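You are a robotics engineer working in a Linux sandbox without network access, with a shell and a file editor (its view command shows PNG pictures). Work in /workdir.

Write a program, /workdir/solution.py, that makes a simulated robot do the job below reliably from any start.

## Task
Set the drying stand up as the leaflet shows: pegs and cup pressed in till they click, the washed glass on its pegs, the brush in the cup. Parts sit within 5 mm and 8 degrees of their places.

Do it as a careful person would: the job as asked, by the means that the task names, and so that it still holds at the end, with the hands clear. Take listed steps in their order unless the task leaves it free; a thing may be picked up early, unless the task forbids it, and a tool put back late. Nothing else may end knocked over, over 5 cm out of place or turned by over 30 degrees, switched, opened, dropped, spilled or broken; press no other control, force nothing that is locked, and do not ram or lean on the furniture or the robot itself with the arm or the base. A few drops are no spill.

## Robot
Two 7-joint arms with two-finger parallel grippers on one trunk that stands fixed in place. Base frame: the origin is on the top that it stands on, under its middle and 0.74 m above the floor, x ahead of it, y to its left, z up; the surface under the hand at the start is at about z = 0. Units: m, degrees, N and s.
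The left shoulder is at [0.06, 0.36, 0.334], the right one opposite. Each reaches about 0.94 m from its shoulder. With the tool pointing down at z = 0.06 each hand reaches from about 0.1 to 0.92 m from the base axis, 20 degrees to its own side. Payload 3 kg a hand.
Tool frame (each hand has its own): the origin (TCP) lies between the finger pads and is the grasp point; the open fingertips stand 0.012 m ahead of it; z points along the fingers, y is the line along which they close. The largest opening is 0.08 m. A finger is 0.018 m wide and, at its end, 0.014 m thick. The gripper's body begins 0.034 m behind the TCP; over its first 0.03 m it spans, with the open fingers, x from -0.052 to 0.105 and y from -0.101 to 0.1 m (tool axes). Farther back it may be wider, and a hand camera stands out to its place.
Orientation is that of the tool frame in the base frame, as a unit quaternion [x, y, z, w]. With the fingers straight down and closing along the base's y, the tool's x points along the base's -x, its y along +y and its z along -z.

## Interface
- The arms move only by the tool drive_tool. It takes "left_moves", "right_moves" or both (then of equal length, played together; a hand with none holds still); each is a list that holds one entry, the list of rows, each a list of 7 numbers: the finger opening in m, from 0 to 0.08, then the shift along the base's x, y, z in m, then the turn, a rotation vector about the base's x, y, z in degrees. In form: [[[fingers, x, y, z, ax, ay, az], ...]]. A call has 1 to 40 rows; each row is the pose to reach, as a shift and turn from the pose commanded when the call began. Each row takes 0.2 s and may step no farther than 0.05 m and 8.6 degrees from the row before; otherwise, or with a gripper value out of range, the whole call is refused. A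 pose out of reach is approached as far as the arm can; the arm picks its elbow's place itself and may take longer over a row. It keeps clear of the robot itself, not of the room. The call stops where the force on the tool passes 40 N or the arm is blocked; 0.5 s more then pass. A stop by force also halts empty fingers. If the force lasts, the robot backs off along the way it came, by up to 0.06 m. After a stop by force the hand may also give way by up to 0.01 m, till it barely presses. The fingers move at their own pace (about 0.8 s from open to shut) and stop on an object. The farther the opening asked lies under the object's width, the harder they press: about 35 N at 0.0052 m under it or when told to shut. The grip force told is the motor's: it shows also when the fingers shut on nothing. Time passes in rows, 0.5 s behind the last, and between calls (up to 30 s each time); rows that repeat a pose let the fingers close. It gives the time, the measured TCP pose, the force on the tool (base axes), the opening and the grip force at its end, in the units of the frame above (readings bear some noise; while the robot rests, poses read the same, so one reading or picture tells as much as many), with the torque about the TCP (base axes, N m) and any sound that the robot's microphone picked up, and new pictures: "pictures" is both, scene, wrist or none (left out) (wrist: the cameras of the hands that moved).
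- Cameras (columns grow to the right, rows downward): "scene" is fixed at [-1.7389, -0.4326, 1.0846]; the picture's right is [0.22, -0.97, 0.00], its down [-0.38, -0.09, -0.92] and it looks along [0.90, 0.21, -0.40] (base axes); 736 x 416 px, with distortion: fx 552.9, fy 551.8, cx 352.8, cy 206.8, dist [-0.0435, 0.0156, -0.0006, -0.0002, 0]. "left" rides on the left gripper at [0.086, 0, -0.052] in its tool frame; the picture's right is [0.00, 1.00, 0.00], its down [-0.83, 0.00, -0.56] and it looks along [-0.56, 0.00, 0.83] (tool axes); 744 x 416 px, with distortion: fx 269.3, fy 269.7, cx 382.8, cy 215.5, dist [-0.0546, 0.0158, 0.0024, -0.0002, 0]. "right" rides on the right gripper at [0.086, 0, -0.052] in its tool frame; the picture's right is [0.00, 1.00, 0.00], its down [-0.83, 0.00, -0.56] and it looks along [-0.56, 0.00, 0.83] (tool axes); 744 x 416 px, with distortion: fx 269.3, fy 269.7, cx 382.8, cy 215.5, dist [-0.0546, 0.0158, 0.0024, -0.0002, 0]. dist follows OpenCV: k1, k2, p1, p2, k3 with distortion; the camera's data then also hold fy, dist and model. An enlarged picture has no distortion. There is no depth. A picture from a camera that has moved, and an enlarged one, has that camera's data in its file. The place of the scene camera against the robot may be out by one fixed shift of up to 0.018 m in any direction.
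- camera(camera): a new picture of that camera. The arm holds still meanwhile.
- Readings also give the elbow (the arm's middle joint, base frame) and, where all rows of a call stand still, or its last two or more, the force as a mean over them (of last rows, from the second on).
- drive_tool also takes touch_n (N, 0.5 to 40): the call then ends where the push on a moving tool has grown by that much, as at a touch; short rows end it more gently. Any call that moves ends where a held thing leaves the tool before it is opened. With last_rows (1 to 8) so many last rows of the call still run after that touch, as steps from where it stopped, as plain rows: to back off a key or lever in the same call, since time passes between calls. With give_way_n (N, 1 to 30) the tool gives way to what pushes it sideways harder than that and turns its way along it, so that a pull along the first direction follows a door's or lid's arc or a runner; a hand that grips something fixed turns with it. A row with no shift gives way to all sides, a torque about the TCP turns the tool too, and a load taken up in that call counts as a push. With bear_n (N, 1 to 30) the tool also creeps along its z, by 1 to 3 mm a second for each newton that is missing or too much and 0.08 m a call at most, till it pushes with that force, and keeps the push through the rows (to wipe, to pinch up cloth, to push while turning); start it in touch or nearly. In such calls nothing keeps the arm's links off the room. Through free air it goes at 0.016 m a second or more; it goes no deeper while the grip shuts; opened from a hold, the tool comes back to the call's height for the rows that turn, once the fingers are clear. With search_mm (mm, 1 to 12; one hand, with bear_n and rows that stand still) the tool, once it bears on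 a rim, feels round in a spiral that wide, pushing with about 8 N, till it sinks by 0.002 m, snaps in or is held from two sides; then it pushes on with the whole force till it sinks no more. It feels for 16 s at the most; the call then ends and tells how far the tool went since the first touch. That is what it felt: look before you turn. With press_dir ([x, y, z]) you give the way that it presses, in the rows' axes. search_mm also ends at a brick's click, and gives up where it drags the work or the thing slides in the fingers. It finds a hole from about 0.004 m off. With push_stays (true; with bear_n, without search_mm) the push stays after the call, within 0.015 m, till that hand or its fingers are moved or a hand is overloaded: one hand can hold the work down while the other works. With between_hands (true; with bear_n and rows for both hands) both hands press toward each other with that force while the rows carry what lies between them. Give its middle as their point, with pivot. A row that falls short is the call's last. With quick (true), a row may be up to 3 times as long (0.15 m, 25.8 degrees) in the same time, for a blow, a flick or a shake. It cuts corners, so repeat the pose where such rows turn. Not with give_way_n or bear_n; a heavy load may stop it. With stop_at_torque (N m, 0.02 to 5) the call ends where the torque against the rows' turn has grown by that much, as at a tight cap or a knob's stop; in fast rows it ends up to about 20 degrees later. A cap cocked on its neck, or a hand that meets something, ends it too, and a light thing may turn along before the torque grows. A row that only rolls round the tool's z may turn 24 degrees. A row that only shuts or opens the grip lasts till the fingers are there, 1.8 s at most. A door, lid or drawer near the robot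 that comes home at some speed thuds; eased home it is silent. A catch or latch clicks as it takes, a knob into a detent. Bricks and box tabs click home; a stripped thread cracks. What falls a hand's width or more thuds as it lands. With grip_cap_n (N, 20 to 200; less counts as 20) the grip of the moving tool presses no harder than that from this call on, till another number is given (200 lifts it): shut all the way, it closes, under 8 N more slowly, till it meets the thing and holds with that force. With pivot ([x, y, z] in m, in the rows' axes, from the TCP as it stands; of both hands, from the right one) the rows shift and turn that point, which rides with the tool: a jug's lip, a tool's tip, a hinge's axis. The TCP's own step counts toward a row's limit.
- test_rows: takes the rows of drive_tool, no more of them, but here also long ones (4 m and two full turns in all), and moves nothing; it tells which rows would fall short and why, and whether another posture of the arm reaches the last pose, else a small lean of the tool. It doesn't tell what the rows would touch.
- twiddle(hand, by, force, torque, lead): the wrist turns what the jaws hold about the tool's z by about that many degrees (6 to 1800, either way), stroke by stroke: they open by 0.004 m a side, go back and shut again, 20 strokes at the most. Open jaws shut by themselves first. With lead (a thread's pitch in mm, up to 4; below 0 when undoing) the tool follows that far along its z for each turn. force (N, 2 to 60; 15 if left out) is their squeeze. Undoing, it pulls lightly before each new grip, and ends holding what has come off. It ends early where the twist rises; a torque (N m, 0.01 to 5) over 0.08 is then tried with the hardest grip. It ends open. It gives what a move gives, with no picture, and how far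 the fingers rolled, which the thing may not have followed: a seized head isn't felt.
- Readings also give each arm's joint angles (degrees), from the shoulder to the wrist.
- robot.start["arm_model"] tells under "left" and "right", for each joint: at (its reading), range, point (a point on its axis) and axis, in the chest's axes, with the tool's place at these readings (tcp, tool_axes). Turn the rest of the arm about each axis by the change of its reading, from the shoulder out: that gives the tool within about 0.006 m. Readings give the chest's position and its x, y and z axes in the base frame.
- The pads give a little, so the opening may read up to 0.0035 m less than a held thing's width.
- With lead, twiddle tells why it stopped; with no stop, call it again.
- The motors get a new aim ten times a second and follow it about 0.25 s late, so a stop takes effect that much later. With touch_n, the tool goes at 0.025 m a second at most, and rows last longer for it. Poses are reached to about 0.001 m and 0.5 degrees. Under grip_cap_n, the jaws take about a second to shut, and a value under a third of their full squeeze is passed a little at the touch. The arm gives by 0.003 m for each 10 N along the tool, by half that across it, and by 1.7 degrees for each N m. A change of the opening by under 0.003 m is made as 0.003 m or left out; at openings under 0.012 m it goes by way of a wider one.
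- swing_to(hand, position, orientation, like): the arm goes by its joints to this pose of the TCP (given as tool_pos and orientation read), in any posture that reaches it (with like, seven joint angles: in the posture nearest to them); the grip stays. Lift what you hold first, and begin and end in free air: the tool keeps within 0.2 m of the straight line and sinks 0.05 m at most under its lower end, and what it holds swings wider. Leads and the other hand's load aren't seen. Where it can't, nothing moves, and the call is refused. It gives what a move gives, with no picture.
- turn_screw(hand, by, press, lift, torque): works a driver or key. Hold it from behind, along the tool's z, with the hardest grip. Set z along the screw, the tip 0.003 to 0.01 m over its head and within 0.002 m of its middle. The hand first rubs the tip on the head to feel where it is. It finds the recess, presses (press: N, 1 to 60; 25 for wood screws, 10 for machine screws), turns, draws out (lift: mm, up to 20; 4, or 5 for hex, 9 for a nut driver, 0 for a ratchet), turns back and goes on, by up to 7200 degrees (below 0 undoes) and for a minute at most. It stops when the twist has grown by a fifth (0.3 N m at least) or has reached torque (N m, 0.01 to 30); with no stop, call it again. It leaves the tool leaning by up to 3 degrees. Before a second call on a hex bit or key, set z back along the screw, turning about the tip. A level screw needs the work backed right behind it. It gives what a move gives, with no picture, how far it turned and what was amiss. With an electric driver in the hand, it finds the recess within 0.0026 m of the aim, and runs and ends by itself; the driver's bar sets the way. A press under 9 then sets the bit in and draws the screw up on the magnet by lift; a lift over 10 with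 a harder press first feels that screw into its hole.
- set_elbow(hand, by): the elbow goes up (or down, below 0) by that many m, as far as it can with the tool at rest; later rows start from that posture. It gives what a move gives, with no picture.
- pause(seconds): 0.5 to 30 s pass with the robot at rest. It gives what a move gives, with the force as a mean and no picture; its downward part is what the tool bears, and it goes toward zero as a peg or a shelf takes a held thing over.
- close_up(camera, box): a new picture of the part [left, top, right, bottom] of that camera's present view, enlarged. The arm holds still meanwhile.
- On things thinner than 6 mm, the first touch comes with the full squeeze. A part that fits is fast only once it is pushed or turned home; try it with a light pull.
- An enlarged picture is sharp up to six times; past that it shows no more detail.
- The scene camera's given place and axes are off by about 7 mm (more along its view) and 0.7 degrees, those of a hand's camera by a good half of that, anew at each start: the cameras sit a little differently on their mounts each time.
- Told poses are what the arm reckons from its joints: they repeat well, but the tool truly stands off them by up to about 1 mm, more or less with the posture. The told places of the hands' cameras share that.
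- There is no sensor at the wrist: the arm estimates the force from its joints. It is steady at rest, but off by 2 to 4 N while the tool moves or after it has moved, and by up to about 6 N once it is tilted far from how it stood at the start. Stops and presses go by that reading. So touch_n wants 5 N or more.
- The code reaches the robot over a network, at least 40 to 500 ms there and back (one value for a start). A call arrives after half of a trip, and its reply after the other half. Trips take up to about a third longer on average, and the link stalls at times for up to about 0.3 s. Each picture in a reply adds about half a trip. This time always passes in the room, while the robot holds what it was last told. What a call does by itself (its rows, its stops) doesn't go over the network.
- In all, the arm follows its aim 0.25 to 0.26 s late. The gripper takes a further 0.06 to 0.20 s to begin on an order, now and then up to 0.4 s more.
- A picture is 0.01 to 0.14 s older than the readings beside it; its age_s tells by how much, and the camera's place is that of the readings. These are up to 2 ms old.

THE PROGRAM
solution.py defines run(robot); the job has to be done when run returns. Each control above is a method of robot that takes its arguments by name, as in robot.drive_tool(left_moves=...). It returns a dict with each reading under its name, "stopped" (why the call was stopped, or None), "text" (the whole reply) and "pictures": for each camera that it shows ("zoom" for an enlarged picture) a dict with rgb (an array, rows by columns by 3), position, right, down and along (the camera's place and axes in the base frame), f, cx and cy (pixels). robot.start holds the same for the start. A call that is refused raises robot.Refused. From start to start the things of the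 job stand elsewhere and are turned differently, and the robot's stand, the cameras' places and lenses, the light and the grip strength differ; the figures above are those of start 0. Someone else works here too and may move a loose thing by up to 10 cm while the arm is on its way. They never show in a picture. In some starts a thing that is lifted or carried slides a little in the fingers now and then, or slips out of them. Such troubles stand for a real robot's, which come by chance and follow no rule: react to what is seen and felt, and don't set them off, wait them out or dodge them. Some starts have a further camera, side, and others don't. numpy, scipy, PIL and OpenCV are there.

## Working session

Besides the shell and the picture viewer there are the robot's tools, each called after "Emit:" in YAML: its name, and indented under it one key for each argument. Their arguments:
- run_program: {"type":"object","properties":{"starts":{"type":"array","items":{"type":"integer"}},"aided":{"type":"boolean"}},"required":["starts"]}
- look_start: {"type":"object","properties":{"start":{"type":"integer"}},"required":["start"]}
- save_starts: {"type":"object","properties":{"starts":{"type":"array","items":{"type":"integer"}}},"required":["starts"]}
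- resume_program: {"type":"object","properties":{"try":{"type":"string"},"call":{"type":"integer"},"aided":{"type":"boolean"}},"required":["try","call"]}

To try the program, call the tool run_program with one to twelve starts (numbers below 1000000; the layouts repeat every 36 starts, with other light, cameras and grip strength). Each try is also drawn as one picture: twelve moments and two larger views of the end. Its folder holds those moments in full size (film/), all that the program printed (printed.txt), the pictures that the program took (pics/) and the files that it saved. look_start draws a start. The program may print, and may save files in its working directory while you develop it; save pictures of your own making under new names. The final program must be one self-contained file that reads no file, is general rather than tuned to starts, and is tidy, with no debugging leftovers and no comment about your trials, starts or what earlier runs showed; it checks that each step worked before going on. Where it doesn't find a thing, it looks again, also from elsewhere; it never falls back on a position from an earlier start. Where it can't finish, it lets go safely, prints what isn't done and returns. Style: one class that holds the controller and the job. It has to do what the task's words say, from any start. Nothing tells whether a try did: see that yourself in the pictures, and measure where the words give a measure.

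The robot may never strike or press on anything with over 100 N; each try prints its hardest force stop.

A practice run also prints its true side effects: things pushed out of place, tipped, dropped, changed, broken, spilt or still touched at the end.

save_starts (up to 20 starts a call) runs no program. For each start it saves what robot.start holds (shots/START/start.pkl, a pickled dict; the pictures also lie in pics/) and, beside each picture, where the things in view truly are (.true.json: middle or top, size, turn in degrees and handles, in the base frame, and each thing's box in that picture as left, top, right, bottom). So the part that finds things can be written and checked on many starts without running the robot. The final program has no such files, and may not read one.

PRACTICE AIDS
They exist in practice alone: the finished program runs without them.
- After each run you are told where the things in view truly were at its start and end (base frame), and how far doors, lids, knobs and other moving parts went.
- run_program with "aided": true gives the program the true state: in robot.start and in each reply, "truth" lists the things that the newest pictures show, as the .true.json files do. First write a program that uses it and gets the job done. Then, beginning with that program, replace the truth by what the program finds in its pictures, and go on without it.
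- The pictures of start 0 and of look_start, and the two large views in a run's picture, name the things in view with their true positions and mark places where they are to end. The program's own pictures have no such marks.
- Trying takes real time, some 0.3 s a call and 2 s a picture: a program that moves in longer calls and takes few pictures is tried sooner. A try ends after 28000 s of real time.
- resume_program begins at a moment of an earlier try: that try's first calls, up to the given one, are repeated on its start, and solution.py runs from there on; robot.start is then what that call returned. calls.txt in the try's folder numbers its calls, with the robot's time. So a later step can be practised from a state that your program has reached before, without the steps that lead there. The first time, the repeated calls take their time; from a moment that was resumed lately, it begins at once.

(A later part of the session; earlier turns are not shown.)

```bash
cd /workdir; grep -n "^class \|^def run" solution.py; wc -l src/*.py; sed -n '/^class Setback/,$p' solution.py | sed -n 1,330p
```

```text
802:class Setback(Exception):
806:class DryingStand:
1731:def run(robot):
   21 src/a_head.py
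  137 src/b_const.py
  302 src/c_geom.py
  339 src/d_vis.py
  392 src/e_class.py
  241 src/f_see.py
  296 src/g_job.py
    4 src/h_run.py
 1732 total
class Setback(Exception):
    """A step did not work out and has to be tried anew."""


class DryingStand:
    """The controller of the two arms and the job that they do."""

    def __init__(self, robot):
        self.robot = robot
        self.now = robot.start
        self.stand = None
        self.parts = [Record(name=name, pose=None, sure=False, done=False) for name, _ in STEPS]
        self.filled = {}
        self.tried = []
        self.surveyed = False
        self.held = dict.fromkeys(HANDS)
        self.opening = dict.fromkeys(HANDS, OPEN)
        self.mount = {hand: frame() for hand in HANDS}
        self.white = {hand: np.ones(3) for hand in HANDS}
        self.lens = {hand: make_view(robot.start["pictures"][hand], hand) for hand in HANDS}
        for hand, lens in self.lens.items():
            lens.on_tool = np.linalg.inv(self.tool(hand)) @ lens.told
        self.random = np.random.default_rng(0)

    # ----- Readings and moves -----

    def joints(self, hand):
        return np.array(self.now[hand + "_joint angles"], float)

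    def tool(self, hand):
        return frame(Rotation.from_quat(self.now[hand + "_orientation"]).as_matrix(), self.now[hand + "_tool_pos"])

    def width(self, hand):
        return self.now[hand + "_gripper_width"]

    def heard_click(self):
        return any(sound in self.now["text"].partition("heard:")[2] for sound in ("snap", "click"))

    def grip_of(self, hand):
        return make_grip(np.linalg.inv(self.held[hand].pose), self.held[hand].width)

    def drive(self, hand, goal=None, opening=None, step=0.03, rest=0, **options):
        """Moves the tool straight toward the goal; it has to get there unless it is told to feel for something."""
        shift, spin = pose_gap(self.tool(hand), goal) if goal is not None else (np.zeros(3), np.zeros(3))
        if opening is not None:
            self.opening[hand] = float(np.clip(opening, 0, OPEN))
        count = min(int(max(np.linalg.norm(shift) / step, np.linalg.norm(spin) / 7)) + 1, 40 - rest)
        shares = list(np.arange(1, count + 1) / count) + [1.0] * rest
        rows = [[self.opening[hand], *(np.r_[shift, spin] * share).tolist()] for share in shares]
        self.now = self.robot.drive_tool(**{hand + "_moves": [rows]}, **options)
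        if self.held[hand] and self.width(hand) < EMPTY:
            raise Setback(f"the {self.held[hand].part.name} has left the {hand} hand")
        if goal is not None and "touch_n" not in options and self.distance_to(hand, goal) > 0.005:
            raise Setback(f"the {hand} hand fell short: {self.now['stopped']}")

    def distance_to(self, hand, pose):
        return np.linalg.norm(pose[:3, 3] - self.tool(hand)[:3, 3])

    def swing(self, hand, joints):
        """Swings the arm to these joint readings; where it finds no way, in halves, and a short stretch by rows."""
        start, goal = self.joints(hand), link_frames(hand, joints)[7]
        try:
            self.now = self.robot.swing_to(
                hand=hand, position=goal[:3, 3].tolist(), like=joints.tolist(),
                orientation=Rotation.from_matrix(goal[:3, :3]).as_quat().tolist())
        except self.robot.Refused:
            if np.abs((joints - start) * JOINT_SWEEP).max() < 16:
                return self.drive(hand, goal)
            self.swing(hand, (start + joints) / 2)
            if posture_gap(hand, self.joints(hand), (start + joints) / 2) > 0.04:
                raise Setback(f"the {hand} arm does not follow its route") from None
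            self.swing(hand, joints)
        if self.now["stopped"]:
            raise Setback(f"the {hand} arm was stopped: {self.now['stopped']}")

    def travel(self, hand, joints):
        """Takes the arm to these joint readings along a route that is free."""
        self.tried.append((hand, link_frames(hand, joints)[7]))
        for _ in range(6):
            for corner in self.route(hand, self.joints(hand), joints):
                self.swing(hand, corner)
                if posture_gap(hand, self.joints(hand), corner) > 0.02:
                    break
            there = self.distance_to(hand, self.tried[-1][1]) < 0.005
            if there and posture_gap(hand, self.joints(hand), joints) < 0.07:
                return
        raise Setback(f"the {hand} arm does not follow its route")

    def go(self, hand, joints):
        """Parks the other arm and takes this one to these joint readings."""
        if np.abs(self.joints(other_hand(hand)) - PARKED).max() > 8:
            self.travel(other_hand(hand), PARKED)
        self.travel(hand, joints)

    # ----- Clearances -----

    def room_distance(self, points):
        """How far points are from the table, the board, the base, the leaflet and the walls."""
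        if self.stand is None:
            return points[..., 2] - LEAFLET_TOP * (points[..., 0] > 0.48) - 0.14 * (points[..., 0] <= 0.48)
        p = out_of(self.stand, points.reshape(-1, 3))
        x, y, z = p.T
        lean = np.radians(LEAFLET_LEAN)
        face = (LEAFLET_FOOT - x) * np.cos(lean) + (z - BOARD_TOP) * np.sin(lean)
        leaflet = np.max([face, np.abs(y) - LEAFLET_HALF, z - LEAFLET_TOP], 0)
        boxes = [box_distance(p, *box) for box in (BOARD, BASE, NEXT_TABLE)]
        return np.min([z, BACK_WALL - x, y - SIDE_WALL, leaflet, *boxes], 0).reshape(points.shape[:-1])

    def clutter(self, skip=()):
        """Points on the holders and on the parts, but for those to skip and those in a hand."""
        if self.stand is None:
            return np.full((1, 3), 10.0)
        skip = [*skip, *(load.part for load in self.held.values() if load)]
        parts = [part for part in self.parts if part.pose is not None and all(part is not other for other in skip)]
        skins = [into(part.pose, skin(part.name)) for part in parts]
        return np.concatenate([into(self.stand, holder_points())] + skins)

    def hand_clearance(self, poses, opening, skip=None):
        """The least distance of the hand from the room and the parts, at each tool pose."""
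        boxes = hand_boxes(opening)
        gap = np.minimum(self.room_distance(into(poses, box_edge_points(boxes))).min(-1), 0.04)
        points = self.clutter([skip])
        low, high = boxes[:, 0].min(0), boxes[:, 1].max(0)
        for i in np.flatnonzero(gap > 0):
            local = out_of(poses[i], points)
            local = local[((local > low - gap[i]) & (local < high + gap[i])).all(1)]
            gap[i] = box_distance(local[:, None], boxes[:, 0], boxes[:, 1]).min(initial=gap[i])
        return gap

    def load_clearance(self, hand, poses):
        """The least distance of the held part from the room and the other parts."""
        load = self.held[hand]
        if not load:
            return np.full(len(poses), 0.04)
        points = into(poses @ load.pose, skin(load.part.name, 0.012))
        return np.minimum(self.room_distance(points), cKDTree(self.clutter()).query(points)[0]).min(-1)

    def arm_slack(self, hand, joints, other_joints=PARKED):
        """How much more than needed the arm keeps off the room, the parts and the robot itself."""
        other = other_hand(hand)
        balls, radii = arm_balls(link_frames(hand, joints))
        links = len(ARM_BALLS)
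        arm = balls[:, 8:links]
        room = np.minimum(self.room_distance(arm), cKDTree(self.clutter()).query(arm)[0]) - radii[8:links]
        other_balls, other_radii = arm_balls(link_frames(other, other_joints))
        return np.min([
            room.min(-1) - 0.022,
            ball_gap(balls[:, 8:], radii[8:], *FIXED) - 0.012,
            ball_gap(arm, radii[8:links], other_balls, other_radii) - 0.02,
            ball_gap(balls[:, links:], radii[links:], other_balls[:links], other_radii[:links]) - 0.02,
            ball_gap(balls[:, FOREARM + 2:], radii[FOREARM + 2:], balls[:, :10], radii[:10]) - 0.012,
            ball_gap(balls[:, links:], radii[links:], balls[:, 14:FOREARM + 3], radii[14:FOREARM + 3]) - 0.005], 0)

    # ----- Planning -----

    def route(self, hand, start, goal):
        """The corners of a free route in joint space, cut into swings that stay near a straight line.

        Trees of free stretches grow from both ends, first straight up and then at random, till they meet.
        """
        other = other_hand(hand)

        def slack(joints):
            poses = link_frames(hand, joints)[:, 7]
            near = np.minimum(self.hand_clearance(poses, self.opening[hand]), self.load_clearance(hand, poses))
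            between = hands_gap(self.tool(other), self.opening[other], poses, self.opening[hand])
            return np.min([self.arm_slack(hand, joints, self.joints(other)), near - 0.025, between - 0.035], 0)

        ends = np.minimum(slack(np.array([start, goal])) - 0.002, 0)

        def free(a, b):
            path = joint_line(a, b)
            need = np.minimum(*[np.minimum(end + 0.0005 * np.abs(path - q).max(1), 0)
                                for end, q in zip(ends, (start, goal))])
            return all((slack(path[i::4]) >= need[i::4]).all() for i in range(min(4, len(path))))

        def nearest(tree, joints):
            return min(tree, key=lambda branch: np.linalg.norm((branch[-1] - joints) * JOINT_SWEEP))

        if free(start, goal):
            return swings(hand, start, goal)
        trees = [[start]], [[goal]]
        for count in range(500):
            ours, theirs = trees[count % 2], trees[1 - count % 2]
            if count < 8:
                branch = ours[-1]
                path = straight_path(hand, branch[-1], moved(link_frames(hand, branch[-1])[7], 0.05 * UP))
                tip = branch[-1] if path is None else path[-1]
            else:
                aim = self.random.dirichlet((1, 1, 1)) @ [start, goal, PARKED]
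                aim += self.random.normal(0, 10 + count / 10, 7)
                branch = nearest(ours, aim)
                stride = aim - branch[-1]
                tip = branch[-1] + stride * min(1, self.random.choice((12, 25, 50)) / np.abs(stride).max())
            if joint_room(tip) > 3 and free(branch[-1], tip):
                ours.append(branch + [tip])
                if free(tip, (rest := nearest(theirs, tip))[-1]):
                    points, corners = (ours[-1] + rest[::-1])[::-1 if count % 2 else 1], []
                    while len(points) > 1:
                        far = next(i for i in range(len(points) - 1, 0, -1) if i == 1 or free(points[0], points[i]))
                        corners, points = corners + swings(hand, points[0], points[far]), points[far:]
                    return corners
        raise Setback(f"the {hand} arm has no free route")

    def reach(self, hand, poses):
        """For each tool pose the best posture that is free, and its cost; infinite where there is none.

        Poses far over on the other arm's side cost more; so do those like ones already tried in this step, so that
        a new try goes another way.
        """
        cost, best = np.full(len(poses), np.inf), np.zeros((len(poses), 7))
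        for first in range(0, len(poses), 150):
            joints, index = postures(hand, poses[first:first + 150])
            strain = ((joints - JOINT_EASY) / 90) ** 2 @ JOINT_WEIGHT
            strain += (np.maximum(18 - joint_room(joints), 0) / 10) ** 2
            order = np.lexsort((strain, index))
            joints, index, strain = joints[order], index[order] + first, strain[order]
            rank = np.arange(len(index)) - np.searchsorted(index, index)
            for low, high in ((0, 1), (1, 4), (4, 10), (10, 16), (16, 22), (22, 28)):
                tried = np.flatnonzero((rank >= low) & (rank < high) & (strain < np.minimum(cost[index], 5)))
                if len(tried):
                    slack = self.arm_slack(hand, joints[tried])
                    total = strain[tried] + np.where(slack > 0, (np.maximum(0.03 - slack, 0) / 0.02) ** 2, np.inf)
                    for i, value in zip(tried, total):
                        if value < cost[index[i]]:
                            cost[index[i]], best[index[i]] = value, joints[i]
        cost += (np.maximum(-np.sign(ARM_FOOT[hand][1]) * poses[:, 1, 3] - 0.24, 0) / 0.05) ** 2
        for _, pose in (entry for entry in self.tried if entry[0] == hand):
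            alike = np.sum(poses[:, :3, :3] * pose[:3, :3], (1, 2)) > 2.88
            cost += 3.0 * (alike & (np.linalg.norm(poses[:, :3, 3] - pose[:3, 3], axis=1) < 0.08))
        return cost, best

    def way_out(self, hand, joints, shift, opening, skip, other_joints=PARKED):
        """The posture at the end of a straight shift of the tool, if that way is free."""
        path = straight_path(hand, joints, moved(link_frames(hand, joints)[7], shift))
        if path is None or joint_room(path).min() < 3 or np.abs(np.diff(path, axis=0)).max() > 9:
            return None
        gap = self.hand_clearance(link_frames(hand, path)[:, 7], opening, skip).min()
        return path[-1] if gap > 0.0005 and self.arm_slack(hand, path, other_joints).min() > -0.004 else None

    def stances(self, hand, part, part_pose, ways, step=15.0):
        """The postures in which a hand has a part at a pose by one of these grips, cheapest first."""
        which, rolls = combinations(np.arange(len(ways), dtype=int), np.arange(0, 360, step))
        entries = np.array([way.pose @ frame(turn(2, way.skew)) for way in ways]).reshape(-1, 4, 4)
        poses = axis_frame(part_pose[:3, 3], part_pose[:3, 2]) @ frame(turn(2, rolls)) @ entries[which]
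        usable = (np.abs(poses[:, 2, 1]) < 0.6) & (poses[:, 2, 2] < -0.3)
        usable[usable] = ball_gap(into(poses[usable], HAND_BALLS[:, :3]), HAND_BALLS[:, 3], *FIXED) > 0.012
        which, poses = which[usable], poses[usable]
        spans = np.array([way.span for way in ways])[which]
        cramp, openings = np.full(len(poses), np.inf), spans + SPARE
        for spare, extra in ((SPARE, 0), (SPARE / 2, 1), (SPARE / 4, 3)):
            for span in set(spans[(cramp > extra) & (spans + spare <= OPEN)]):
                chosen = np.flatnonzero((spans == span) & (cramp > extra))
                gap = self.hand_clearance(poses[chosen], span + spare, part)
                value = np.where(gap > 0.001, (np.maximum(0.008 - gap, 0) / 0.004) ** 2 + extra, np.inf)
                better = value < cramp[chosen]
                cramp[chosen[better]], openings[chosen[better]] = value[better], span + spare
        cost = cramp + np.array([way.cost for way in ways])[which]
        cost += (poses[:, 2, 1] / 0.25) ** 2 + 2 * (1 + poses[:, 2, 2])
        eyes = into(poses, CAMERA_AT[None]) + 0.06 * UP
        sight = eyes + np.linspace(0, 0.85, 14)[:, None] * (middle_of(part.name, part_pose) - eyes)
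        in_the_way = cKDTree(self.clutter([part])).query(sight, distance_upper_bound=0.012)[0]
        cost += 2 * (in_the_way.min(-1, initial=1) < 0.012)
        order, found = np.argsort(cost)[:min(np.isfinite(cost).sum(), 1200)], []
        for first in range(0, len(order), 120):
            chosen = order[first:first + 120]
            found += [Record(hand=hand, grip=ways[which[i]], part_pose=part_pose, pose=poses[i], opening=openings[i],
                             joints=joints, cost=cost[i] + strain)
                      for i, strain, joints in zip(chosen, *self.reach(hand, poses[chosen])) if strain < np.inf]
            if len(found) > 30:
                break
        return sorted(found, key=lambda stance: stance.cost)

    def open_stance(self, stances, part, shifts, graze=0.0015):
        """The first of the stances that has a free way in, with that way and the posture from which it starts."""
        things = self.clutter([part])
        for stance in stances[:25]:
            points = into(stance.part_pose, skin(part.name, 0.005))
            near = things[part_distance(part.name, out_of(stance.part_pose, things)) < 0.12]
            for stance.shift in shifts(stance):
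                steps = np.linspace(0, 1, 14)[:, None, None] * stance.shift
                gaps = np.hstack([self.room_distance(points + steps),
                                  part_distance(part.name, out_of(stance.part_pose, near - steps))])
                passing = np.min(hand_gaps((points - steps).reshape(-1, 3), stance.pose, stance.opening))
                if passing > 0.001 and (gaps > np.minimum(gaps[0], 0.004) - graze).all():
                    stance.over = self.way_out(stance.hand, stance.joints, stance.shift, stance.opening, part)
                    if stance.over is not None:
                        return stance
        return None

    def plan_put(self, hand, part, place, ways):
        """How a hand can bring a part down to its place by one of these grips."""
        return self.open_stance(self.stances(hand, part, place.pose, ways), part, lambda _: [place.rise * UP])

    def plan_take(self, part, place):
        """How to pick a part up: by a grip that also puts it in, or by one from which the other hand takes it."""
        offers = []
        for hand in HANDS:
            for final, ways, step in ((True, putting_grips(part.name), 15), (False, passing_grips(part.name), 7.5)):
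                stances = self.stances(hand, part, part.pose, ways, step)
                offers += [(stance.cost + 2.5 * (not final), final, stance) for stance in stances[:12]]
        refused = []
        for cost, final, stance in sorted(offers, key=lambda offer: offer[0]):
            key = stance.hand, id(stance.grip)
            if key not in refused and len(refused) < 10 and self.open_stance([stance], part, ways_in):
                if (self.plan_put(stance.hand, part, place, [stance.grip]) if final
                        else self.plan_handover(stance.hand, part, place, stance.grip)):
                    stance.cost = cost
                    return stance
                refused.append(key)
        return None

    def plan_lift(self, part):
        """How to pick a part up by any grip at all, if need be nudging a neighbour."""
        stances = [stance for hand in HANDS
                   for stance in self.stances(hand, part, part.pose, lifting_grips(part.name), 10)]
        stances.sort(key=lambda stance: stance.cost)
        return self.open_stance(stances, part, ways_in) or self.open_stance(stances, part, ways_in, 0.005)

    def plan_rest(self, hand, place):
        """Where a hand can put its part down; if a place is given, so that the part can be taken for it from there."""
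        part, shape = self.held[hand].part, KINDS[self.held[hand].part.name]
        local = plan_grid((-0.11, -0.45), (0.11, 0.45), 0, 0.015).reshape(-1, 3)
        spots = into(self.stand, local)
        edge = np.abs(box_distance(local[:, :2], *np.array(BOARD)[:, :2]))
        room = np.min([cKDTree(self.clutter()[:, :2]).query(spots[:, :2])[0], box_distance(local, *BASE), edge + 0.015,
                       LEAFLET_FOOT - local[:, 0] - 0.03, spots[:, 0] - 0.2], 0)
        roomy = []
        for _ in range(4):
            roomy.append(spots[room.argmax()])
```

```bash
cd /workdir; sed -n '1190,1732p' solution.py | sed -n 1,260p
```

```text
        cost += (slant / 25) ** 2 + np.where(self.hand_clearance(poses, self.opening[hand]) > 0.025, 0, np.inf)
        return cost.min(), joints[cost.argmin()]

    # ----- Seeing -----

    def look(self, hand, about=None):
        """A new view by a hand's camera, enlarged round some points if they are given."""
        if about is None:
            picture = self.robot.camera(camera=hand)["pictures"][hand]
        else:
            lens = self.lens[hand]
            lens.pose = self.tool(hand) @ lens.on_tool @ self.mount[hand]
            pixels = project(lens, (about[:, None] + 0.012 * unit(SPOKES)).reshape(-1, 3))
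            size = np.array(lens.rgb.shape[1::-1])
            half = size / 2 * np.clip((np.ptp(pixels, axis=0) / size).max(), 0.25, 1)
            middle = np.clip((pixels.min(0) + pixels.max(0)) / 2, half, size - half)
            box = np.r_[middle - half, middle + half].astype(int).tolist()
            picture = self.robot.close_up(camera=hand, box=box)["pictures"]["zoom"]
        view = make_view(picture, hand)
        view.bodies = {h: (link_frames(h, self.joints(h)), self.tool(h), self.width(h)) for h in HANDS}
        return self.develop(view)

    def develop(self, view):
        """Corrects a view's pose and colours, and marks what the robot itself hides in it."""
        view.pose = view.told @ self.mount[view.hand]
        view.tone, view.cue = np.float32(view.rgb * self.white[view.hand] @ OPPONENTS.T), (None, None)
        view.free[:] = 1
        for _, tool, opening in view.bodies.values():
            for box in hand_boxes(opening)[len(HAND_BOXES):]:
                blot(view.free, view, into(tool, box_edge_points(box[None] + [[-0.001], [0.001]])))
        view.ground = view.free.copy()
        balls, radii = arm_balls(view.bodies[other_hand(view.hand)][0])
        for *middle, radius in np.vstack([np.column_stack([balls, radii]), MAST_BALLS[:8]]):
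            blot(view.ground, view, middle + radius * unit(SPOKES))
        for hand in HANDS:
            blot(view.ground, view, ARM_FOOT[hand] + FOOT_HULL)
        if self.stand is not None:
            top = LEAFLET_FOOT + (LEAFLET_TOP - BOARD_TOP) * np.tan(np.radians(LEAFLET_LEAN))
            corners = [(x, y * LEAFLET_HALF, z)
                       for x, z in ((LEAFLET_FOOT, BOARD_TOP), (top, LEAFLET_TOP)) for y in (-1.02, 1.02)]
            blot(view.ground, view, into(self.stand, np.linspace(corners[:2], corners[2:], 8).reshape(-1, 3)))
        return view

    def view_from(self, hand, target, distance, yaws, slants=(0,), sides=(0,)):
        """Moves a camera over a point and looks; None if it cannot get there."""
        cost, joints = self.plan_view(hand, target, distance, yaws, slants, sides)
        if not np.isfinite(cost):
            return None
        self.go(hand, joints)
        return self.look(hand)

    def find_stand(self):
        """Looks for the base by the pattern of its six white rings."""
        for hand, x, y in (("left", 0.32, 0), ("right", 0.32, 0), ("left", 0.36, 0.15), ("right", 0.36, -0.15)):
            view = self.view_from(hand, np.array([x, y, BASE_TOP]), 0.42, (0, 20, -20))
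            if view is not None:
                score, stand = match_sockets(view, np.array([x, y]), 0.3)
                if score > 0.6:
                    self.stand = stand
                    return view
        raise Setback("the base was not found")

    def calibrate(self, first):
        """Works out the base's place, the cameras' mounts and their colours from views of the rings."""
        views = [first]
        for hand in HANDS:
            for yaw, slant in ((-80, -20), (0, 0), (80, -20)):
                views.append(self.view_from(hand, self.stand[:3, 3] + BASE_TOP * UP, 0.24, (yaw,), (slant,), (yaw,)))
        views, sightings = [view for view in views if view is not None], []
        for view in views:
            rings = [(socket, ring_middle(view, guess, 0.018))
                     for socket, guess in zip(SOCKETS, into(self.stand, SOCKETS))]
            rings = np.array([ring for ring in rings if ring[1] is not None])
            if len(rings) > 2:
                sightings.append((view, rings[:, 0], project(view, rings[:, 1])))
        if any(sum(view.hand == hand for view, _, _ in sightings) < 2 for hand in HANDS):
            raise Setback("the sockets are not in plain view")
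        rough = self.stand

        def misses(values):
            self.stand = rough @ frame(turn(2, values[2]), np.r_[values[:2] / 1000, 0])
            for hand, mount in zip(HANDS, values[3:].reshape(2, 6)):
                self.mount[hand] = frame(Rotation.from_rotvec(mount[3:], degrees=True).as_matrix(), mount[:3] / 1000)
            terms = [values[3:] / np.tile((4, 4, 6, 0.4, 0.4, 0.4), 2)]
            for view, sockets, pixels in sightings:
                view.pose = view.told @ self.mount[view.hand]
                miss = (project(view, into(self.stand, sockets)) - pixels) / view.focal * view.pose[2, 3]
                terms += [(miss - miss.mean(0)).ravel() / 0.00008, miss.mean(0) / 0.0004]
            return np.concatenate(terms)

        misses(least_squares(misses, np.zeros(15), method="lm").x)
        board = plan_grid(np.add(BOARD[0], 0.01), (LEAFLET_FOOT - 0.01, BOARD[1][1]), BOARD_TOP, 0.01).reshape(-1, 3)
        board = into(self.stand, board[box_distance(board, *BASE) > 0.02])
        for hand in HANDS:
            pixels = [(view, project(view, board)) for view in views if view.hand == hand]
            colour = np.median(np.concatenate([sample(view.rgb, at[in_picture(view, at)]) for view, at in pixels]), 0)
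            self.white[hand] = BOARD_COLOUR * colour.mean() / colour
        return [self.develop(view) for view in views]

    def survey(self, views=()):
        """Looks for the parts whose place is in doubt, by turns where they seem to be and all over the workplace."""
        views, rounds = list(views), (None, SURVEYS[0], None, SURVEYS[1], None)
        for count, targets in enumerate(rounds, 1):
            doubtful = [part for part in self.parts if not part.sure]
            seem = [out_of(self.stand, core_of(part.name, part.pose)[None])[0]
                    for part in doubtful if part.pose is not None]
            targets = targets or [(x + dx, y + dy, 0.28)
                                  for x, y, _ in seem for dx, dy in ((0, -0.05), (-0.04, 0.03), (0.04, 0.03))]
            if not (doubtful and targets):
                continue
            for x, y, distance in targets:
                target = into(self.stand, np.array([(x, y, 0)]))[0] + self.random.normal(0, 0.01, 3)
                hand = "left" if target[1] > 0 else "right"
                yaws, sides = np.arange(-60, 61, 20), np.arange(0, 360, 45)
                views.append(self.view_from(hand, target, distance, yaws, (0, 8, 16), sides))
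            views = list(filter(None, views))
            for view in views:
                shade(view, self.clutter(doubtful))
            for name in KINDS:
                self.locate(views, [part for part in doubtful if part.name == name], count == len(rounds))
            views = []
        self.surveyed = True

    def height_of(self, name, poses):
        """How far a part at these poses is above resting on the table, the board or the base."""
        points = out_of(self.stand, into(poses, skin(name, 0.005)))
        ground = np.max([(box_distance(points * (1, 1, 0), *box) < -0.003) * box[1][2] for box in (BOARD, BASE)], 0)
        return (points[..., 2] - ground).min(-1)

    def resting_poses(self, name, place, tilts, step):
        """Poses of a part that rests with its middle over a place, at these tilts and all turns."""
        tilts, turns = np.array([(tilt, around) for tilt in tilts
                                 for around in range(0, 360, step if tilt % 180 else 360)]).T
        poses = frame(turn(2, turns) @ turn(1, tilts))
        poses = moved(poses, np.r_[place[:2], 0] - middle_of(name, poses))
        return moved(poses, -self.height_of(name, poses)[:, None] * UP)

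    def settle(self, views, name, guess):
        """The likeness and pose of a part near a guess: on the ground and upright, as far as the views allow."""
        pose = fit_part(views, name, guess, 0.005)
        points = points_of(name, pose)
        sunk = min(self.room_distance(points).min(), ball_gap(points, 0 * points[:, 0], *FIXED))
        score = likeness(views, name, pose) * (sunk > -0.016 and self.height_of(name, pose) < 0.03)
        if score > 0.8 * LIKELY:
            middle, tilt = middle_of(name, pose), angle(pose[:3, 2], UP)
            ray = np.mean([unit(view.pose[:3, 3] - middle) for view in views], 0)
            upright = frame(origin=middle - KINDS[name].length / 2 * UP), 0.003, 0.65 if tilt < 18 else 0.85
            for rest, give, share in [(pose, 0.05, 0.65)] * int(tilt > 18) + [upright] * int(tilt < 40):
                rest = moved(rest, -self.height_of(name, rest) * ray / max(ray[2], 0.5))
                rest = fit_part(views, name, rest, 0.004, (0.02, 0.02, 0.0004, give, give, give))
                if (resting := likeness(views, name, rest)) > share * score:
                    score, pose = max(score, resting), rest
        return Record(score=score, pose=pose)

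    def spots(self, views, name):
        """The places where the views show a part's colour, likeliest first, each with its best view."""
        local = plan_grid((-0.42, -0.62), (0.33, 0.6), 0.022, 0.003)
        grid = into(self.stand, local)
        ground = grid[..., 0] > -0.03
        alike = {"cup": [(x, y, r + 0.005) for x, y, r, _ in HOLDERS],
                 "long peg": [(x, y, RING_RADIUS + 0.005) for x, y, _ in SOCKETS]}.get(name, [])
        alike += [(*out_of(self.stand, part.pose[None, :3, 3])[0, :2], 0.028) for part in self.parts if part.done]
        for x, y, radius in alike:
            ground &= np.hypot(local[..., 0] - x, local[..., 1] - y) > radius
        votes, seen = np.zeros(ground.shape), []
        for view in views:
            pixels = project(view, grid)
            seen.append(in_picture(view, pixels) & (sample(view.ground, pixels) > 0) & ground)
            cue = sample(colour_cue(view, KINDS[name].colour), pixels) * seen[-1]
            if name == "cup":
                cue *= np.where(box_distance(local, *BASE) < 0.008, 0.1, 1)
            votes += np.sqrt(blur(cue, 3)) * seen[-1]
        votes = (votes / np.maximum(np.sum(seen, 0), 1)) ** 2
        while votes.max() > 0.03:
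            at = np.unravel_index(votes.argmax(), votes.shape)
            about = grid[at] + 0.04 * unit(SPOKES)
            merit = [sees[at] * in_picture(view, project(view, about)).mean() ** 2
                     / np.linalg.norm(view.pose[:3, 3] - grid[at])
                     for view, sees in zip(views, seen)]
            yield grid[at], views[np.argmax(merit)]
            votes[np.linalg.norm(grid - grid[at], axis=-1) < 0.035] = 0

    def locate(self, views, parts, lenient):
        """Gives parts of one kind the poses at which the views show them best; those seen well and twice are sure."""
        if not parts:
            return
        name, found = parts[0].name, []
        known = [Record(score=1, pose=part.pose) for part in self.parts if part.sure and part.name == name]

        def weigh(guess):
            seeing = [view for view in views if in_picture(view, project(view, middle_of(name, guess)))]
            if seeing:
                found.append(self.settle(seeing, name, guess))
                found.sort(key=lambda match: -match.score)
                found[:] = [match for i, match in enumerate(found) if all(
                    np.linalg.norm(core_of(name, match.pose) - core_of(name, other.pose)) > 0.02
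                    for other in known + found[:i])]

        for part in parts:
            if part.pose is not None:
                weigh(part.pose)
        if name == "brush":
            weigh(self.stand @ frame(origin=(*BRUSH_HOLDER[:2], BOARD_TOP)))
        for place, view in islice(self.spots(views, name), 8 + 4 * len(parts)):
            sure = [core_of(name, match.pose) for match in known + found if match.score > CERTAIN]
            if len(sure) >= len(known) + len(parts):
                break
            if all(np.linalg.norm((core - place)[:2]) > KINDS[name].length / 3 for core in sure):
                for tilts, count in (((0,), 1), (KINDS[name].tilts, 4)):
                    poses = self.resting_poses(name, place, tilts, 12)
                    for pose in scan(view, name, poses, 0.012 + 0.45 * KINDS[name].length, count):
                        weigh(fit_part([view], name, pose, 0.005, (0.02, 0.02, 0.005, 0.3, 0.3, 0.3)))
        for part, match in zip(parts, found):
            if match.score > LIKELY:
                sightings = sum(in_sight(view, points_of(name, match.pose)).mean() ** 2 for view in views)
                part.pose, part.sure = match.pose, lenient or (match.score > SURE and sightings > 1.5)

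    def doubt(self, part):
        part.sure = self.surveyed = False

    def review(self, view, part):
        """The pose of a part as a view from near by shows it; if it or a neighbour is gone, that is a setback."""
        for other in self.parts:
            near = other.sure and np.linalg.norm((other.pose - part.pose)[:2, 3]) < 0.24
            if near and other is not part and not other.done:
                shade(view, self.clutter([other]))
                pose = fit_part([view], other.name, other.pose, 0.005, (0.004,) * 3 + (0.1,) * 3)
                if agreement(view, other.name, pose)[0] > 0.7 and likeness([view], other.name, pose) < 0.15:
                    self.doubt(other)
        shade(view, self.clutter([part]))
        name, flipped = part.name, part.pose @ frame(turn(0, 180), 2 * KINDS[part.name].core * UP)
        fits = [fit_part([view], name, guess, 0.005) for guess in (part.pose, flipped)]
        best = fits[int(agreement(view, name, fits[1])[1] > agreement(view, name, fits[0])[1] + 0.1)]
        tilt = 0.01 if angle(part.pose[:3, 2], UP) < 3 else 0.05
        pose = fit_part([view], name, part.pose, 0.004, (0.003, 0.003, 0.001, tilt, tilt, 0.1))
        if not shows(view, name, best):
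            self.doubt(part)
        elif apart(name, best, pose) > 0.012:
            part.pose = best
            self.doubt(part)
        if not self.surveyed:
            raise Setback(f"things round the {name} are not where they seemed")
        return pose

    def check_load(self, hand, about=()):
        """Checks with the hand's own camera how the held part sits; a slide is a setback.

        A part that is seen end on shows too little to overrule what a view from the side has confirmed.
        """
        load, tool = self.held[hand], self.tool(hand)
        name, expected = load.part.name, tool @ load.pose
        view = self.look(hand, np.vstack([points_of(name, expected), *about]))
        load.part.pose = expected
        if load.confirmed and not 35 < angle(expected[:3, 2], middle_of(name, expected) - view.pose[:3, 3]) < 145:
            return view
        pose = fit_part([view], name, expected, 0.003, (0.001,) * 3 + (0.015,) * 3)
        if agreement(view, name, pose)[1] < PLAIN:
            pose = max([pose] + slid_fits(view, name, expected, tool),
                       key=lambda fit: slide_merit(view, name, fit, expected) + 0.05 * (fit is pose))
        if not shows(view, name, pose) or apart(name, pose, expected) > 0.003:
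```

```bash
cd /workdir; sed -n '1436,1732p' solution.py
```

```text
        A part that is seen end on shows too little to overrule what a view from the side has confirmed.
        """
        load, tool = self.held[hand], self.tool(hand)
        name, expected = load.part.name, tool @ load.pose
        view = self.look(hand, np.vstack([points_of(name, expected), *about]))
        load.part.pose = expected
        if load.confirmed and not 35 < angle(expected[:3, 2], middle_of(name, expected) - view.pose[:3, 3]) < 145:
            return view
        pose = fit_part([view], name, expected, 0.003, (0.001,) * 3 + (0.015,) * 3)
        if agreement(view, name, pose)[1] < PLAIN:
            pose = max([pose] + slid_fits(view, name, expected, tool),
                       key=lambda fit: slide_merit(view, name, fit, expected) + 0.05 * (fit is pose))
        if not shows(view, name, pose) or apart(name, pose, expected) > 0.003:
            raise Setback(f"the {name} seems to have slid in the {hand} hand")
        load.pose, load.part.pose = np.linalg.inv(tool) @ pose, pose
        blot(view.free, view, points_of(name, pose))
        return view

    def measure_load(self, hand):
        """Shows the held part from the side to the other hand's camera, since its own hardly sees how it leans."""
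        self.go(hand, SHOWING)
        load, tool = self.held[hand], self.tool(hand)
        name, expected = load.part.name, tool @ load.pose
        for most, about in ((21, points_of(name, expected)), (91, tool[:3, 3] + KINDS[name].length * unit(SPOKES))):
            view = self.look(other_hand(hand), about)
            fits = slid_fits(view, name, expected, tool, most)
            pose = max(fits, key=lambda fit: slide_merit(view, name, fit, expected))
            if shows(view, name, pose):
                break
        else:
            raise Setback(f"the {name} is not seen in the {hand} hand")
        view = self.look(hand, points_of(name, pose))
        pose = fit_part([view], name, pose, 0.003, (0.0015,) * 3 + (0.015, 0.002, 0.015), tool[:3, :3])
        load.pose, load.part.pose = np.linalg.inv(tool) @ pose, pose
        load.sure, load.confirmed = True, apart(name, pose, expected) < 0.002

    def sight(self, view, name, place):
        """The pose at which a part is home, as a view shows its socket or the part that is to carry it."""
        support = place.support
        if support:
            shade(view, self.clutter([support]))
            pose = fit_part([view], support.name, support.pose, 0.004, (0.0015, 0.0015, 0.0004, 0.03, 0.03, 0.03))
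            return pose @ frame(origin=(SEATS[name] - SEATS[support.name]) * UP)
        rings = into(self.stand, SOCKETS)
        for socket in np.argsort(np.linalg.norm(rings - rings[place.socket], axis=1)):
            middle = None if socket in self.filled else ring_middle(view, rings[socket], 0.005)
            if middle is not None:
                return moved(place.pose, middle - rings[socket])
        return place.pose

    # ----- Handling -----

    def close_on(self, hand, part, goal, shift, grip):
        """Comes in to the goal from the shifted pose and shuts the fingers on the part there."""
        opening = self.opening[hand]
        self.drive(hand, moved(goal, shift))
        self.drive(hand, goal, touch_n=7)
        if self.distance_to(hand, goal) < 0.003:
            self.drive(hand, opening=0, rest=3, grip_cap_n=20 if "glass" in part.name else 200)
            if -0.0045 < self.width(hand) - grip.width < 0.002:
                short = out_of(self.tool(hand), goal[None, :3, 3])[0] * (1, 0, 1)
                self.held[hand] = Record(part=part, pose=moved(np.linalg.inv(grip.pose), short), width=grip.width,
                                         sure=True, confirmed=False, tries=0 if grip.skew else TRIES)
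                return
            self.drive(hand, opening=opening)
        self.tried += [(hand, goal)] * 2
        if not self.held[other_hand(hand)]:
            self.doubt(part)
        self.drive(hand, moved(goal, shift))
        raise Setback(f"the {hand} hand did not get hold of the {part.name}")

    def let_go(self, hand, opening, shift):
        """Opens the fingers and takes the hand away."""
        load, self.held[hand] = self.held[hand], None
        load.part.pose = self.tool(hand) @ load.pose
        self.drive(hand, opening=opening)
        self.drive(hand, moved(self.tool(hand), shift), step=0.015)

    def take(self, stance, part):
        """Picks a part up from where it rests, once a look from near by has shown that it is still there."""
        hand = stance.hand
        self.drive(hand, opening=stance.opening)
        self.go(hand, stance.over)
        pose = self.review(self.look(hand), part)
        goal, planned, part.pose = pose @ np.linalg.inv(part.pose) @ stance.pose, part.pose, pose
        if apart(part.name, pose, planned) > 0.006:
            raise Setback(f"the {part.name} lies otherwise than it seemed")
        self.close_on(hand, part, goal, stance.shift, stance.grip)
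        self.drive(hand, moved(goal, stance.shift), step=0.012)

    def hand_over(self, giver, meeting):
        """Passes a part to the other hand, which takes it by a grip that puts it in."""
        taker, load = other_hand(giver), self.held[giver]
        part = load.part
        self.go(giver, meeting.give)
        self.check_load(giver)
        self.drive(taker, opening=meeting.grip.width + SPARE)
        self.travel(taker, meeting.over)
        view = self.look(taker, points_of(part.name, part.pose))
        pose = fit_part([view], part.name, part.pose, 0.004, (0.002,) * 3 + (0.03,) * 3)
        if self.width(giver) < EMPTY or not shows(view, part.name, pose) or apart(part.name, pose, part.pose) > 0.005:
            raise Setback(f"the {part.name} has moved in the {giver} hand")
        self.close_on(taker, part, pose @ meeting.grip.pose, 0.06 * pose[:3, 2], meeting.grip)
        self.let_go(giver, load.width + SPARE, -0.09 * self.tool(giver)[:3, 2])

    def aim(self, hand, home, height):
        """The tool pose that has the held part in line with its home, that far above it."""
        pose = self.tool(hand) @ self.held[hand].pose
        spin = Rotation.align_vectors([home[:3, 2]], [pose[:3, 2]])[0].as_matrix()
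        return frame(spin @ pose[:3, :3], home[:3, 3] + height * home[:3, 2]) @ np.linalg.inv(self.held[hand].pose)

    def is_home(self, hand, home):
        return (self.tool(hand) @ self.held[hand].pose)[2, 3] < home[2, 3] + 0.004

    def press_in(self, hand, home):
        """Presses the held part into its socket and tells whether it is fast: it clicked, or it holds a light pull.

        Feeling round ends without the full push where the part has gone in freely; straight pushes follow then.
        """
        self.drive(hand, rest=10, bear_n=30, search_mm=4, press_dir=(-UP).tolist())
        clicked = self.heard_click()
        for _ in range(3):
            if not clicked and self.is_home(hand, home):
                self.drive(hand, self.aim(hand, home, 0), rest=10, bear_n=30, press_dir=(-UP).tolist())
                clicked = self.heard_click()
                self.drive(hand, moved(self.tool(hand), 0.025 * UP), touch_n=5)
        return clicked or self.is_home(hand, home)

    def slip_on(self, hand, home):
        """Lowers the held part onto its peg or into the cup, and tells whether it is down.

        A part that leans would lever its support out, so it feels round only once its pose in the hand is confirmed.
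        """
        self.drive(hand, self.aim(hand, home, -0.004), touch_n=5)
        if not self.is_home(hand, home) and self.held[hand].confirmed:
            self.drive(hand, rest=3, bear_n=8, search_mm=3, press_dir=(-home[:3, 2]).tolist())
        return self.is_home(hand, home)

    def put(self, stance, place):
        """Brings the held part over its place, puts it in, lets go and looks whether it sits there."""
        hand, part = stance.hand, self.held[stance.hand].part
        self.go(hand, stance.over)
        support = place.support
        about = points_of(support.name, support.pose) if support else into(self.stand, SOCKETS[[place.socket]])
        home = self.sight(self.check_load(hand, about), part.name, place)
        try:
            self.drive(hand, self.aim(hand, home, place.entry + 0.005), touch_n=7)
            self.check_load(hand)
            self.drive(hand, self.aim(hand, home, place.entry + 0.003), touch_n=7)
            if not (self.slip_on if support else self.press_in)(hand, home):
                raise Setback(f"the {part.name} does not go in")
        except Setback:
            rise = stance.pose[2, 3] + place.rise - self.tool(hand)[2, 3]
            self.drive(hand, moved(self.tool(hand), rise * UP), touch_n=20)
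            raise
        if not support:
            self.tick_off(part, place)
        self.let_go(hand, stance.opening, stance.shift)
        seen = part.done | self.sits(part, home, self.look(hand, points_of(part.name, home)))
        aslant = (-60, -20, 20, 60), (30,), (90, 135, 225, 270)
        if not (seen or self.sits(part, home, self.view_from(hand, home[:3, 3], 0.22, *aslant))):
            self.doubt(part)
            raise Setback(f"the {part.name} does not sit in its place")
        self.tick_off(part, place)

    def tick_off(self, part, place):
        """Counts a part as done, so that it is never taken again: one that has clicked would lift the base."""
        part.done, self.filled[place.socket] = True, part

    def sits(self, part, home, view):
        """Whether a view shows the part at its home."""
        if view is None:
            return False
        shade(view, self.clutter([part]))
        pose = fit_part([view], part.name, home, 0.004, (0.002, 0.002, 0.0005, 0.04, 0.04, 0.04))
        seen = shows(view, part.name, pose) and apart(part.name, pose, home) < 0.005
        part.pose = pose if seen else home
        return seen

    def set_down(self, hand, place=None):
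        """Puts the held part down on a free spot."""
        stance, part = self.plan_rest(hand, place), self.held[hand].part
        if stance is None:
            raise Setback(f"there is no spot for the {part.name}")
        self.go(hand, stance.over)
        self.drive(hand, moved(stance.pose, 0.012 * unit(stance.shift)), touch_n=7)
        self.drive(hand, moved(self.tool(hand), -0.018 * UP), touch_n=5)
        self.let_go(hand, stance.opening, stance.shift)
        self.doubt(part)

    # ----- The job -----

    def place(self, name, socket):
        """Where a part belongs, what carries it there, and how far above its place it begins to go in."""
        support = self.filled.get(socket)
        entry = (SEATS[support.name] + KINDS[support.name].length if support else 0) - SEATS[name]
        return Record(pose=self.stand @ frame(origin=SOCKETS[socket] + SEATS[name] * UP), socket=socket,
                      support=support, entry=entry, rise=entry + (0.033 if support else 0.047))

    def fetch(self, name, place):
        """Picks up the loose part of that kind that is easiest to put in, or else to move to a better spot."""
        loose = [part for part in self.parts if part.name == name and not part.done]
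        if not self.surveyed or not any(part.sure for part in loose):
            self.survey()
        loose = [part for part in loose if part.sure]
        offers = [(stance.cost, stance, part) for part in loose if (stance := self.plan_take(part, place))]
        if all(cost > DETOUR for cost, _, _ in offers):
            offers += [(stance.cost + DETOUR, stance, part) for part in loose if (stance := self.plan_lift(part))]
        if not offers:
            for part in loose:
                self.doubt(part)
            raise Setback(f"the {name} is out of reach" if loose else f"the {name} was not found")
        self.take(*min(offers, key=lambda offer: offer[0])[1:])

    def advance(self, name, place):
        """Does what comes next in getting a part to its place."""
        hand = next((hand for hand in HANDS if self.held[hand]), None)
        if hand is None:
            return self.fetch(name, place)
        load, grip = self.held[hand], self.grip_of(hand)
        if load.tries > 0:
            if not load.sure:
                return self.measure_load(hand)
            if stance := self.plan_put(hand, load.part, place, [grip]):
                return self.put(stance, place)
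            if meeting := self.plan_handover(hand, load.part, place, grip):
                return self.hand_over(hand, meeting)
        return self.set_down(hand, place)

    def regroup(self):
        """After a setback, finds out whether the hands still have what they held."""
        self.now = self.robot.pause(seconds=1.0)
        for hand, load in self.held.items():
            if load and self.width(hand) < EMPTY:
                pose, self.held[hand] = self.tool(hand) @ load.pose, None
                if not self.held[other_hand(hand)]:
                    load.part.pose = moved(pose, -self.height_of(load.part.name, pose) * UP)
                    self.doubt(load.part)
            elif load:
                load.sure, load.tries = False, load.tries - 1

    def persist(self, action, finished):
        """Repeats an action till its goal is reached, going on after setbacks."""
        trouble, self.tried = "no way was found", []
        for _ in range(ROUNDS):
            try:
                action()
            except (Setback, self.robot.Refused) as setback:
                trouble = setback
                self.regroup()
            if finished():
                return
        raise Setback(trouble)

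    def get_ready(self):
        """Finds the base and the parts."""
        for hand in HANDS:
            self.drive(hand, opening=0.014)
        self.travel("right", PARKED)
        self.survey(self.calibrate(self.find_stand()))

    def step(self, name, socket):
        """Gets a part of that kind to its place."""
        place = self.place(name, socket)
        self.persist(lambda: self.advance(name, place), lambda: self.filled.get(socket) is not place.support)

    def clear_hand(self, hand):
        """Puts down what a hand still holds, if need be right where it is, and parks the arm."""
        for attempt in range(4):
            try:
                if self.held[hand] and attempt < 2:
                    self.set_down(hand)
                elif self.held[hand]:
                    self.drive(hand, moved(self.tool(hand), -self.tool(hand)[2, 3] * UP), touch_n=5)
                    self.let_go(hand, self.held[hand].width + SPARE, 0.08 * UP)
                return self.travel(hand, PARKED)
            except (Setback, self.robot.Refused):
                self.regroup()
        print(f"The {hand} arm could not be parked.")

    def work(self):
        """Does the leaflet's steps in their order, and ends with the hands clear."""
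        left = list(STEPS)
        try:
            self.persist(self.get_ready, lambda: self.surveyed)
            while left:
                self.step(*left[0])
                left.pop(0)
        except Setback as setback:
            print(f"Stopped, as {setback}. Not in place: {', '.join(name for name, _ in left)}.")
        for hand in sorted(HANDS, key=lambda hand: self.tool(hand)[2, 3]):
            self.clear_hand(hand)


def run(robot):
    DryingStand(robot).work()
```

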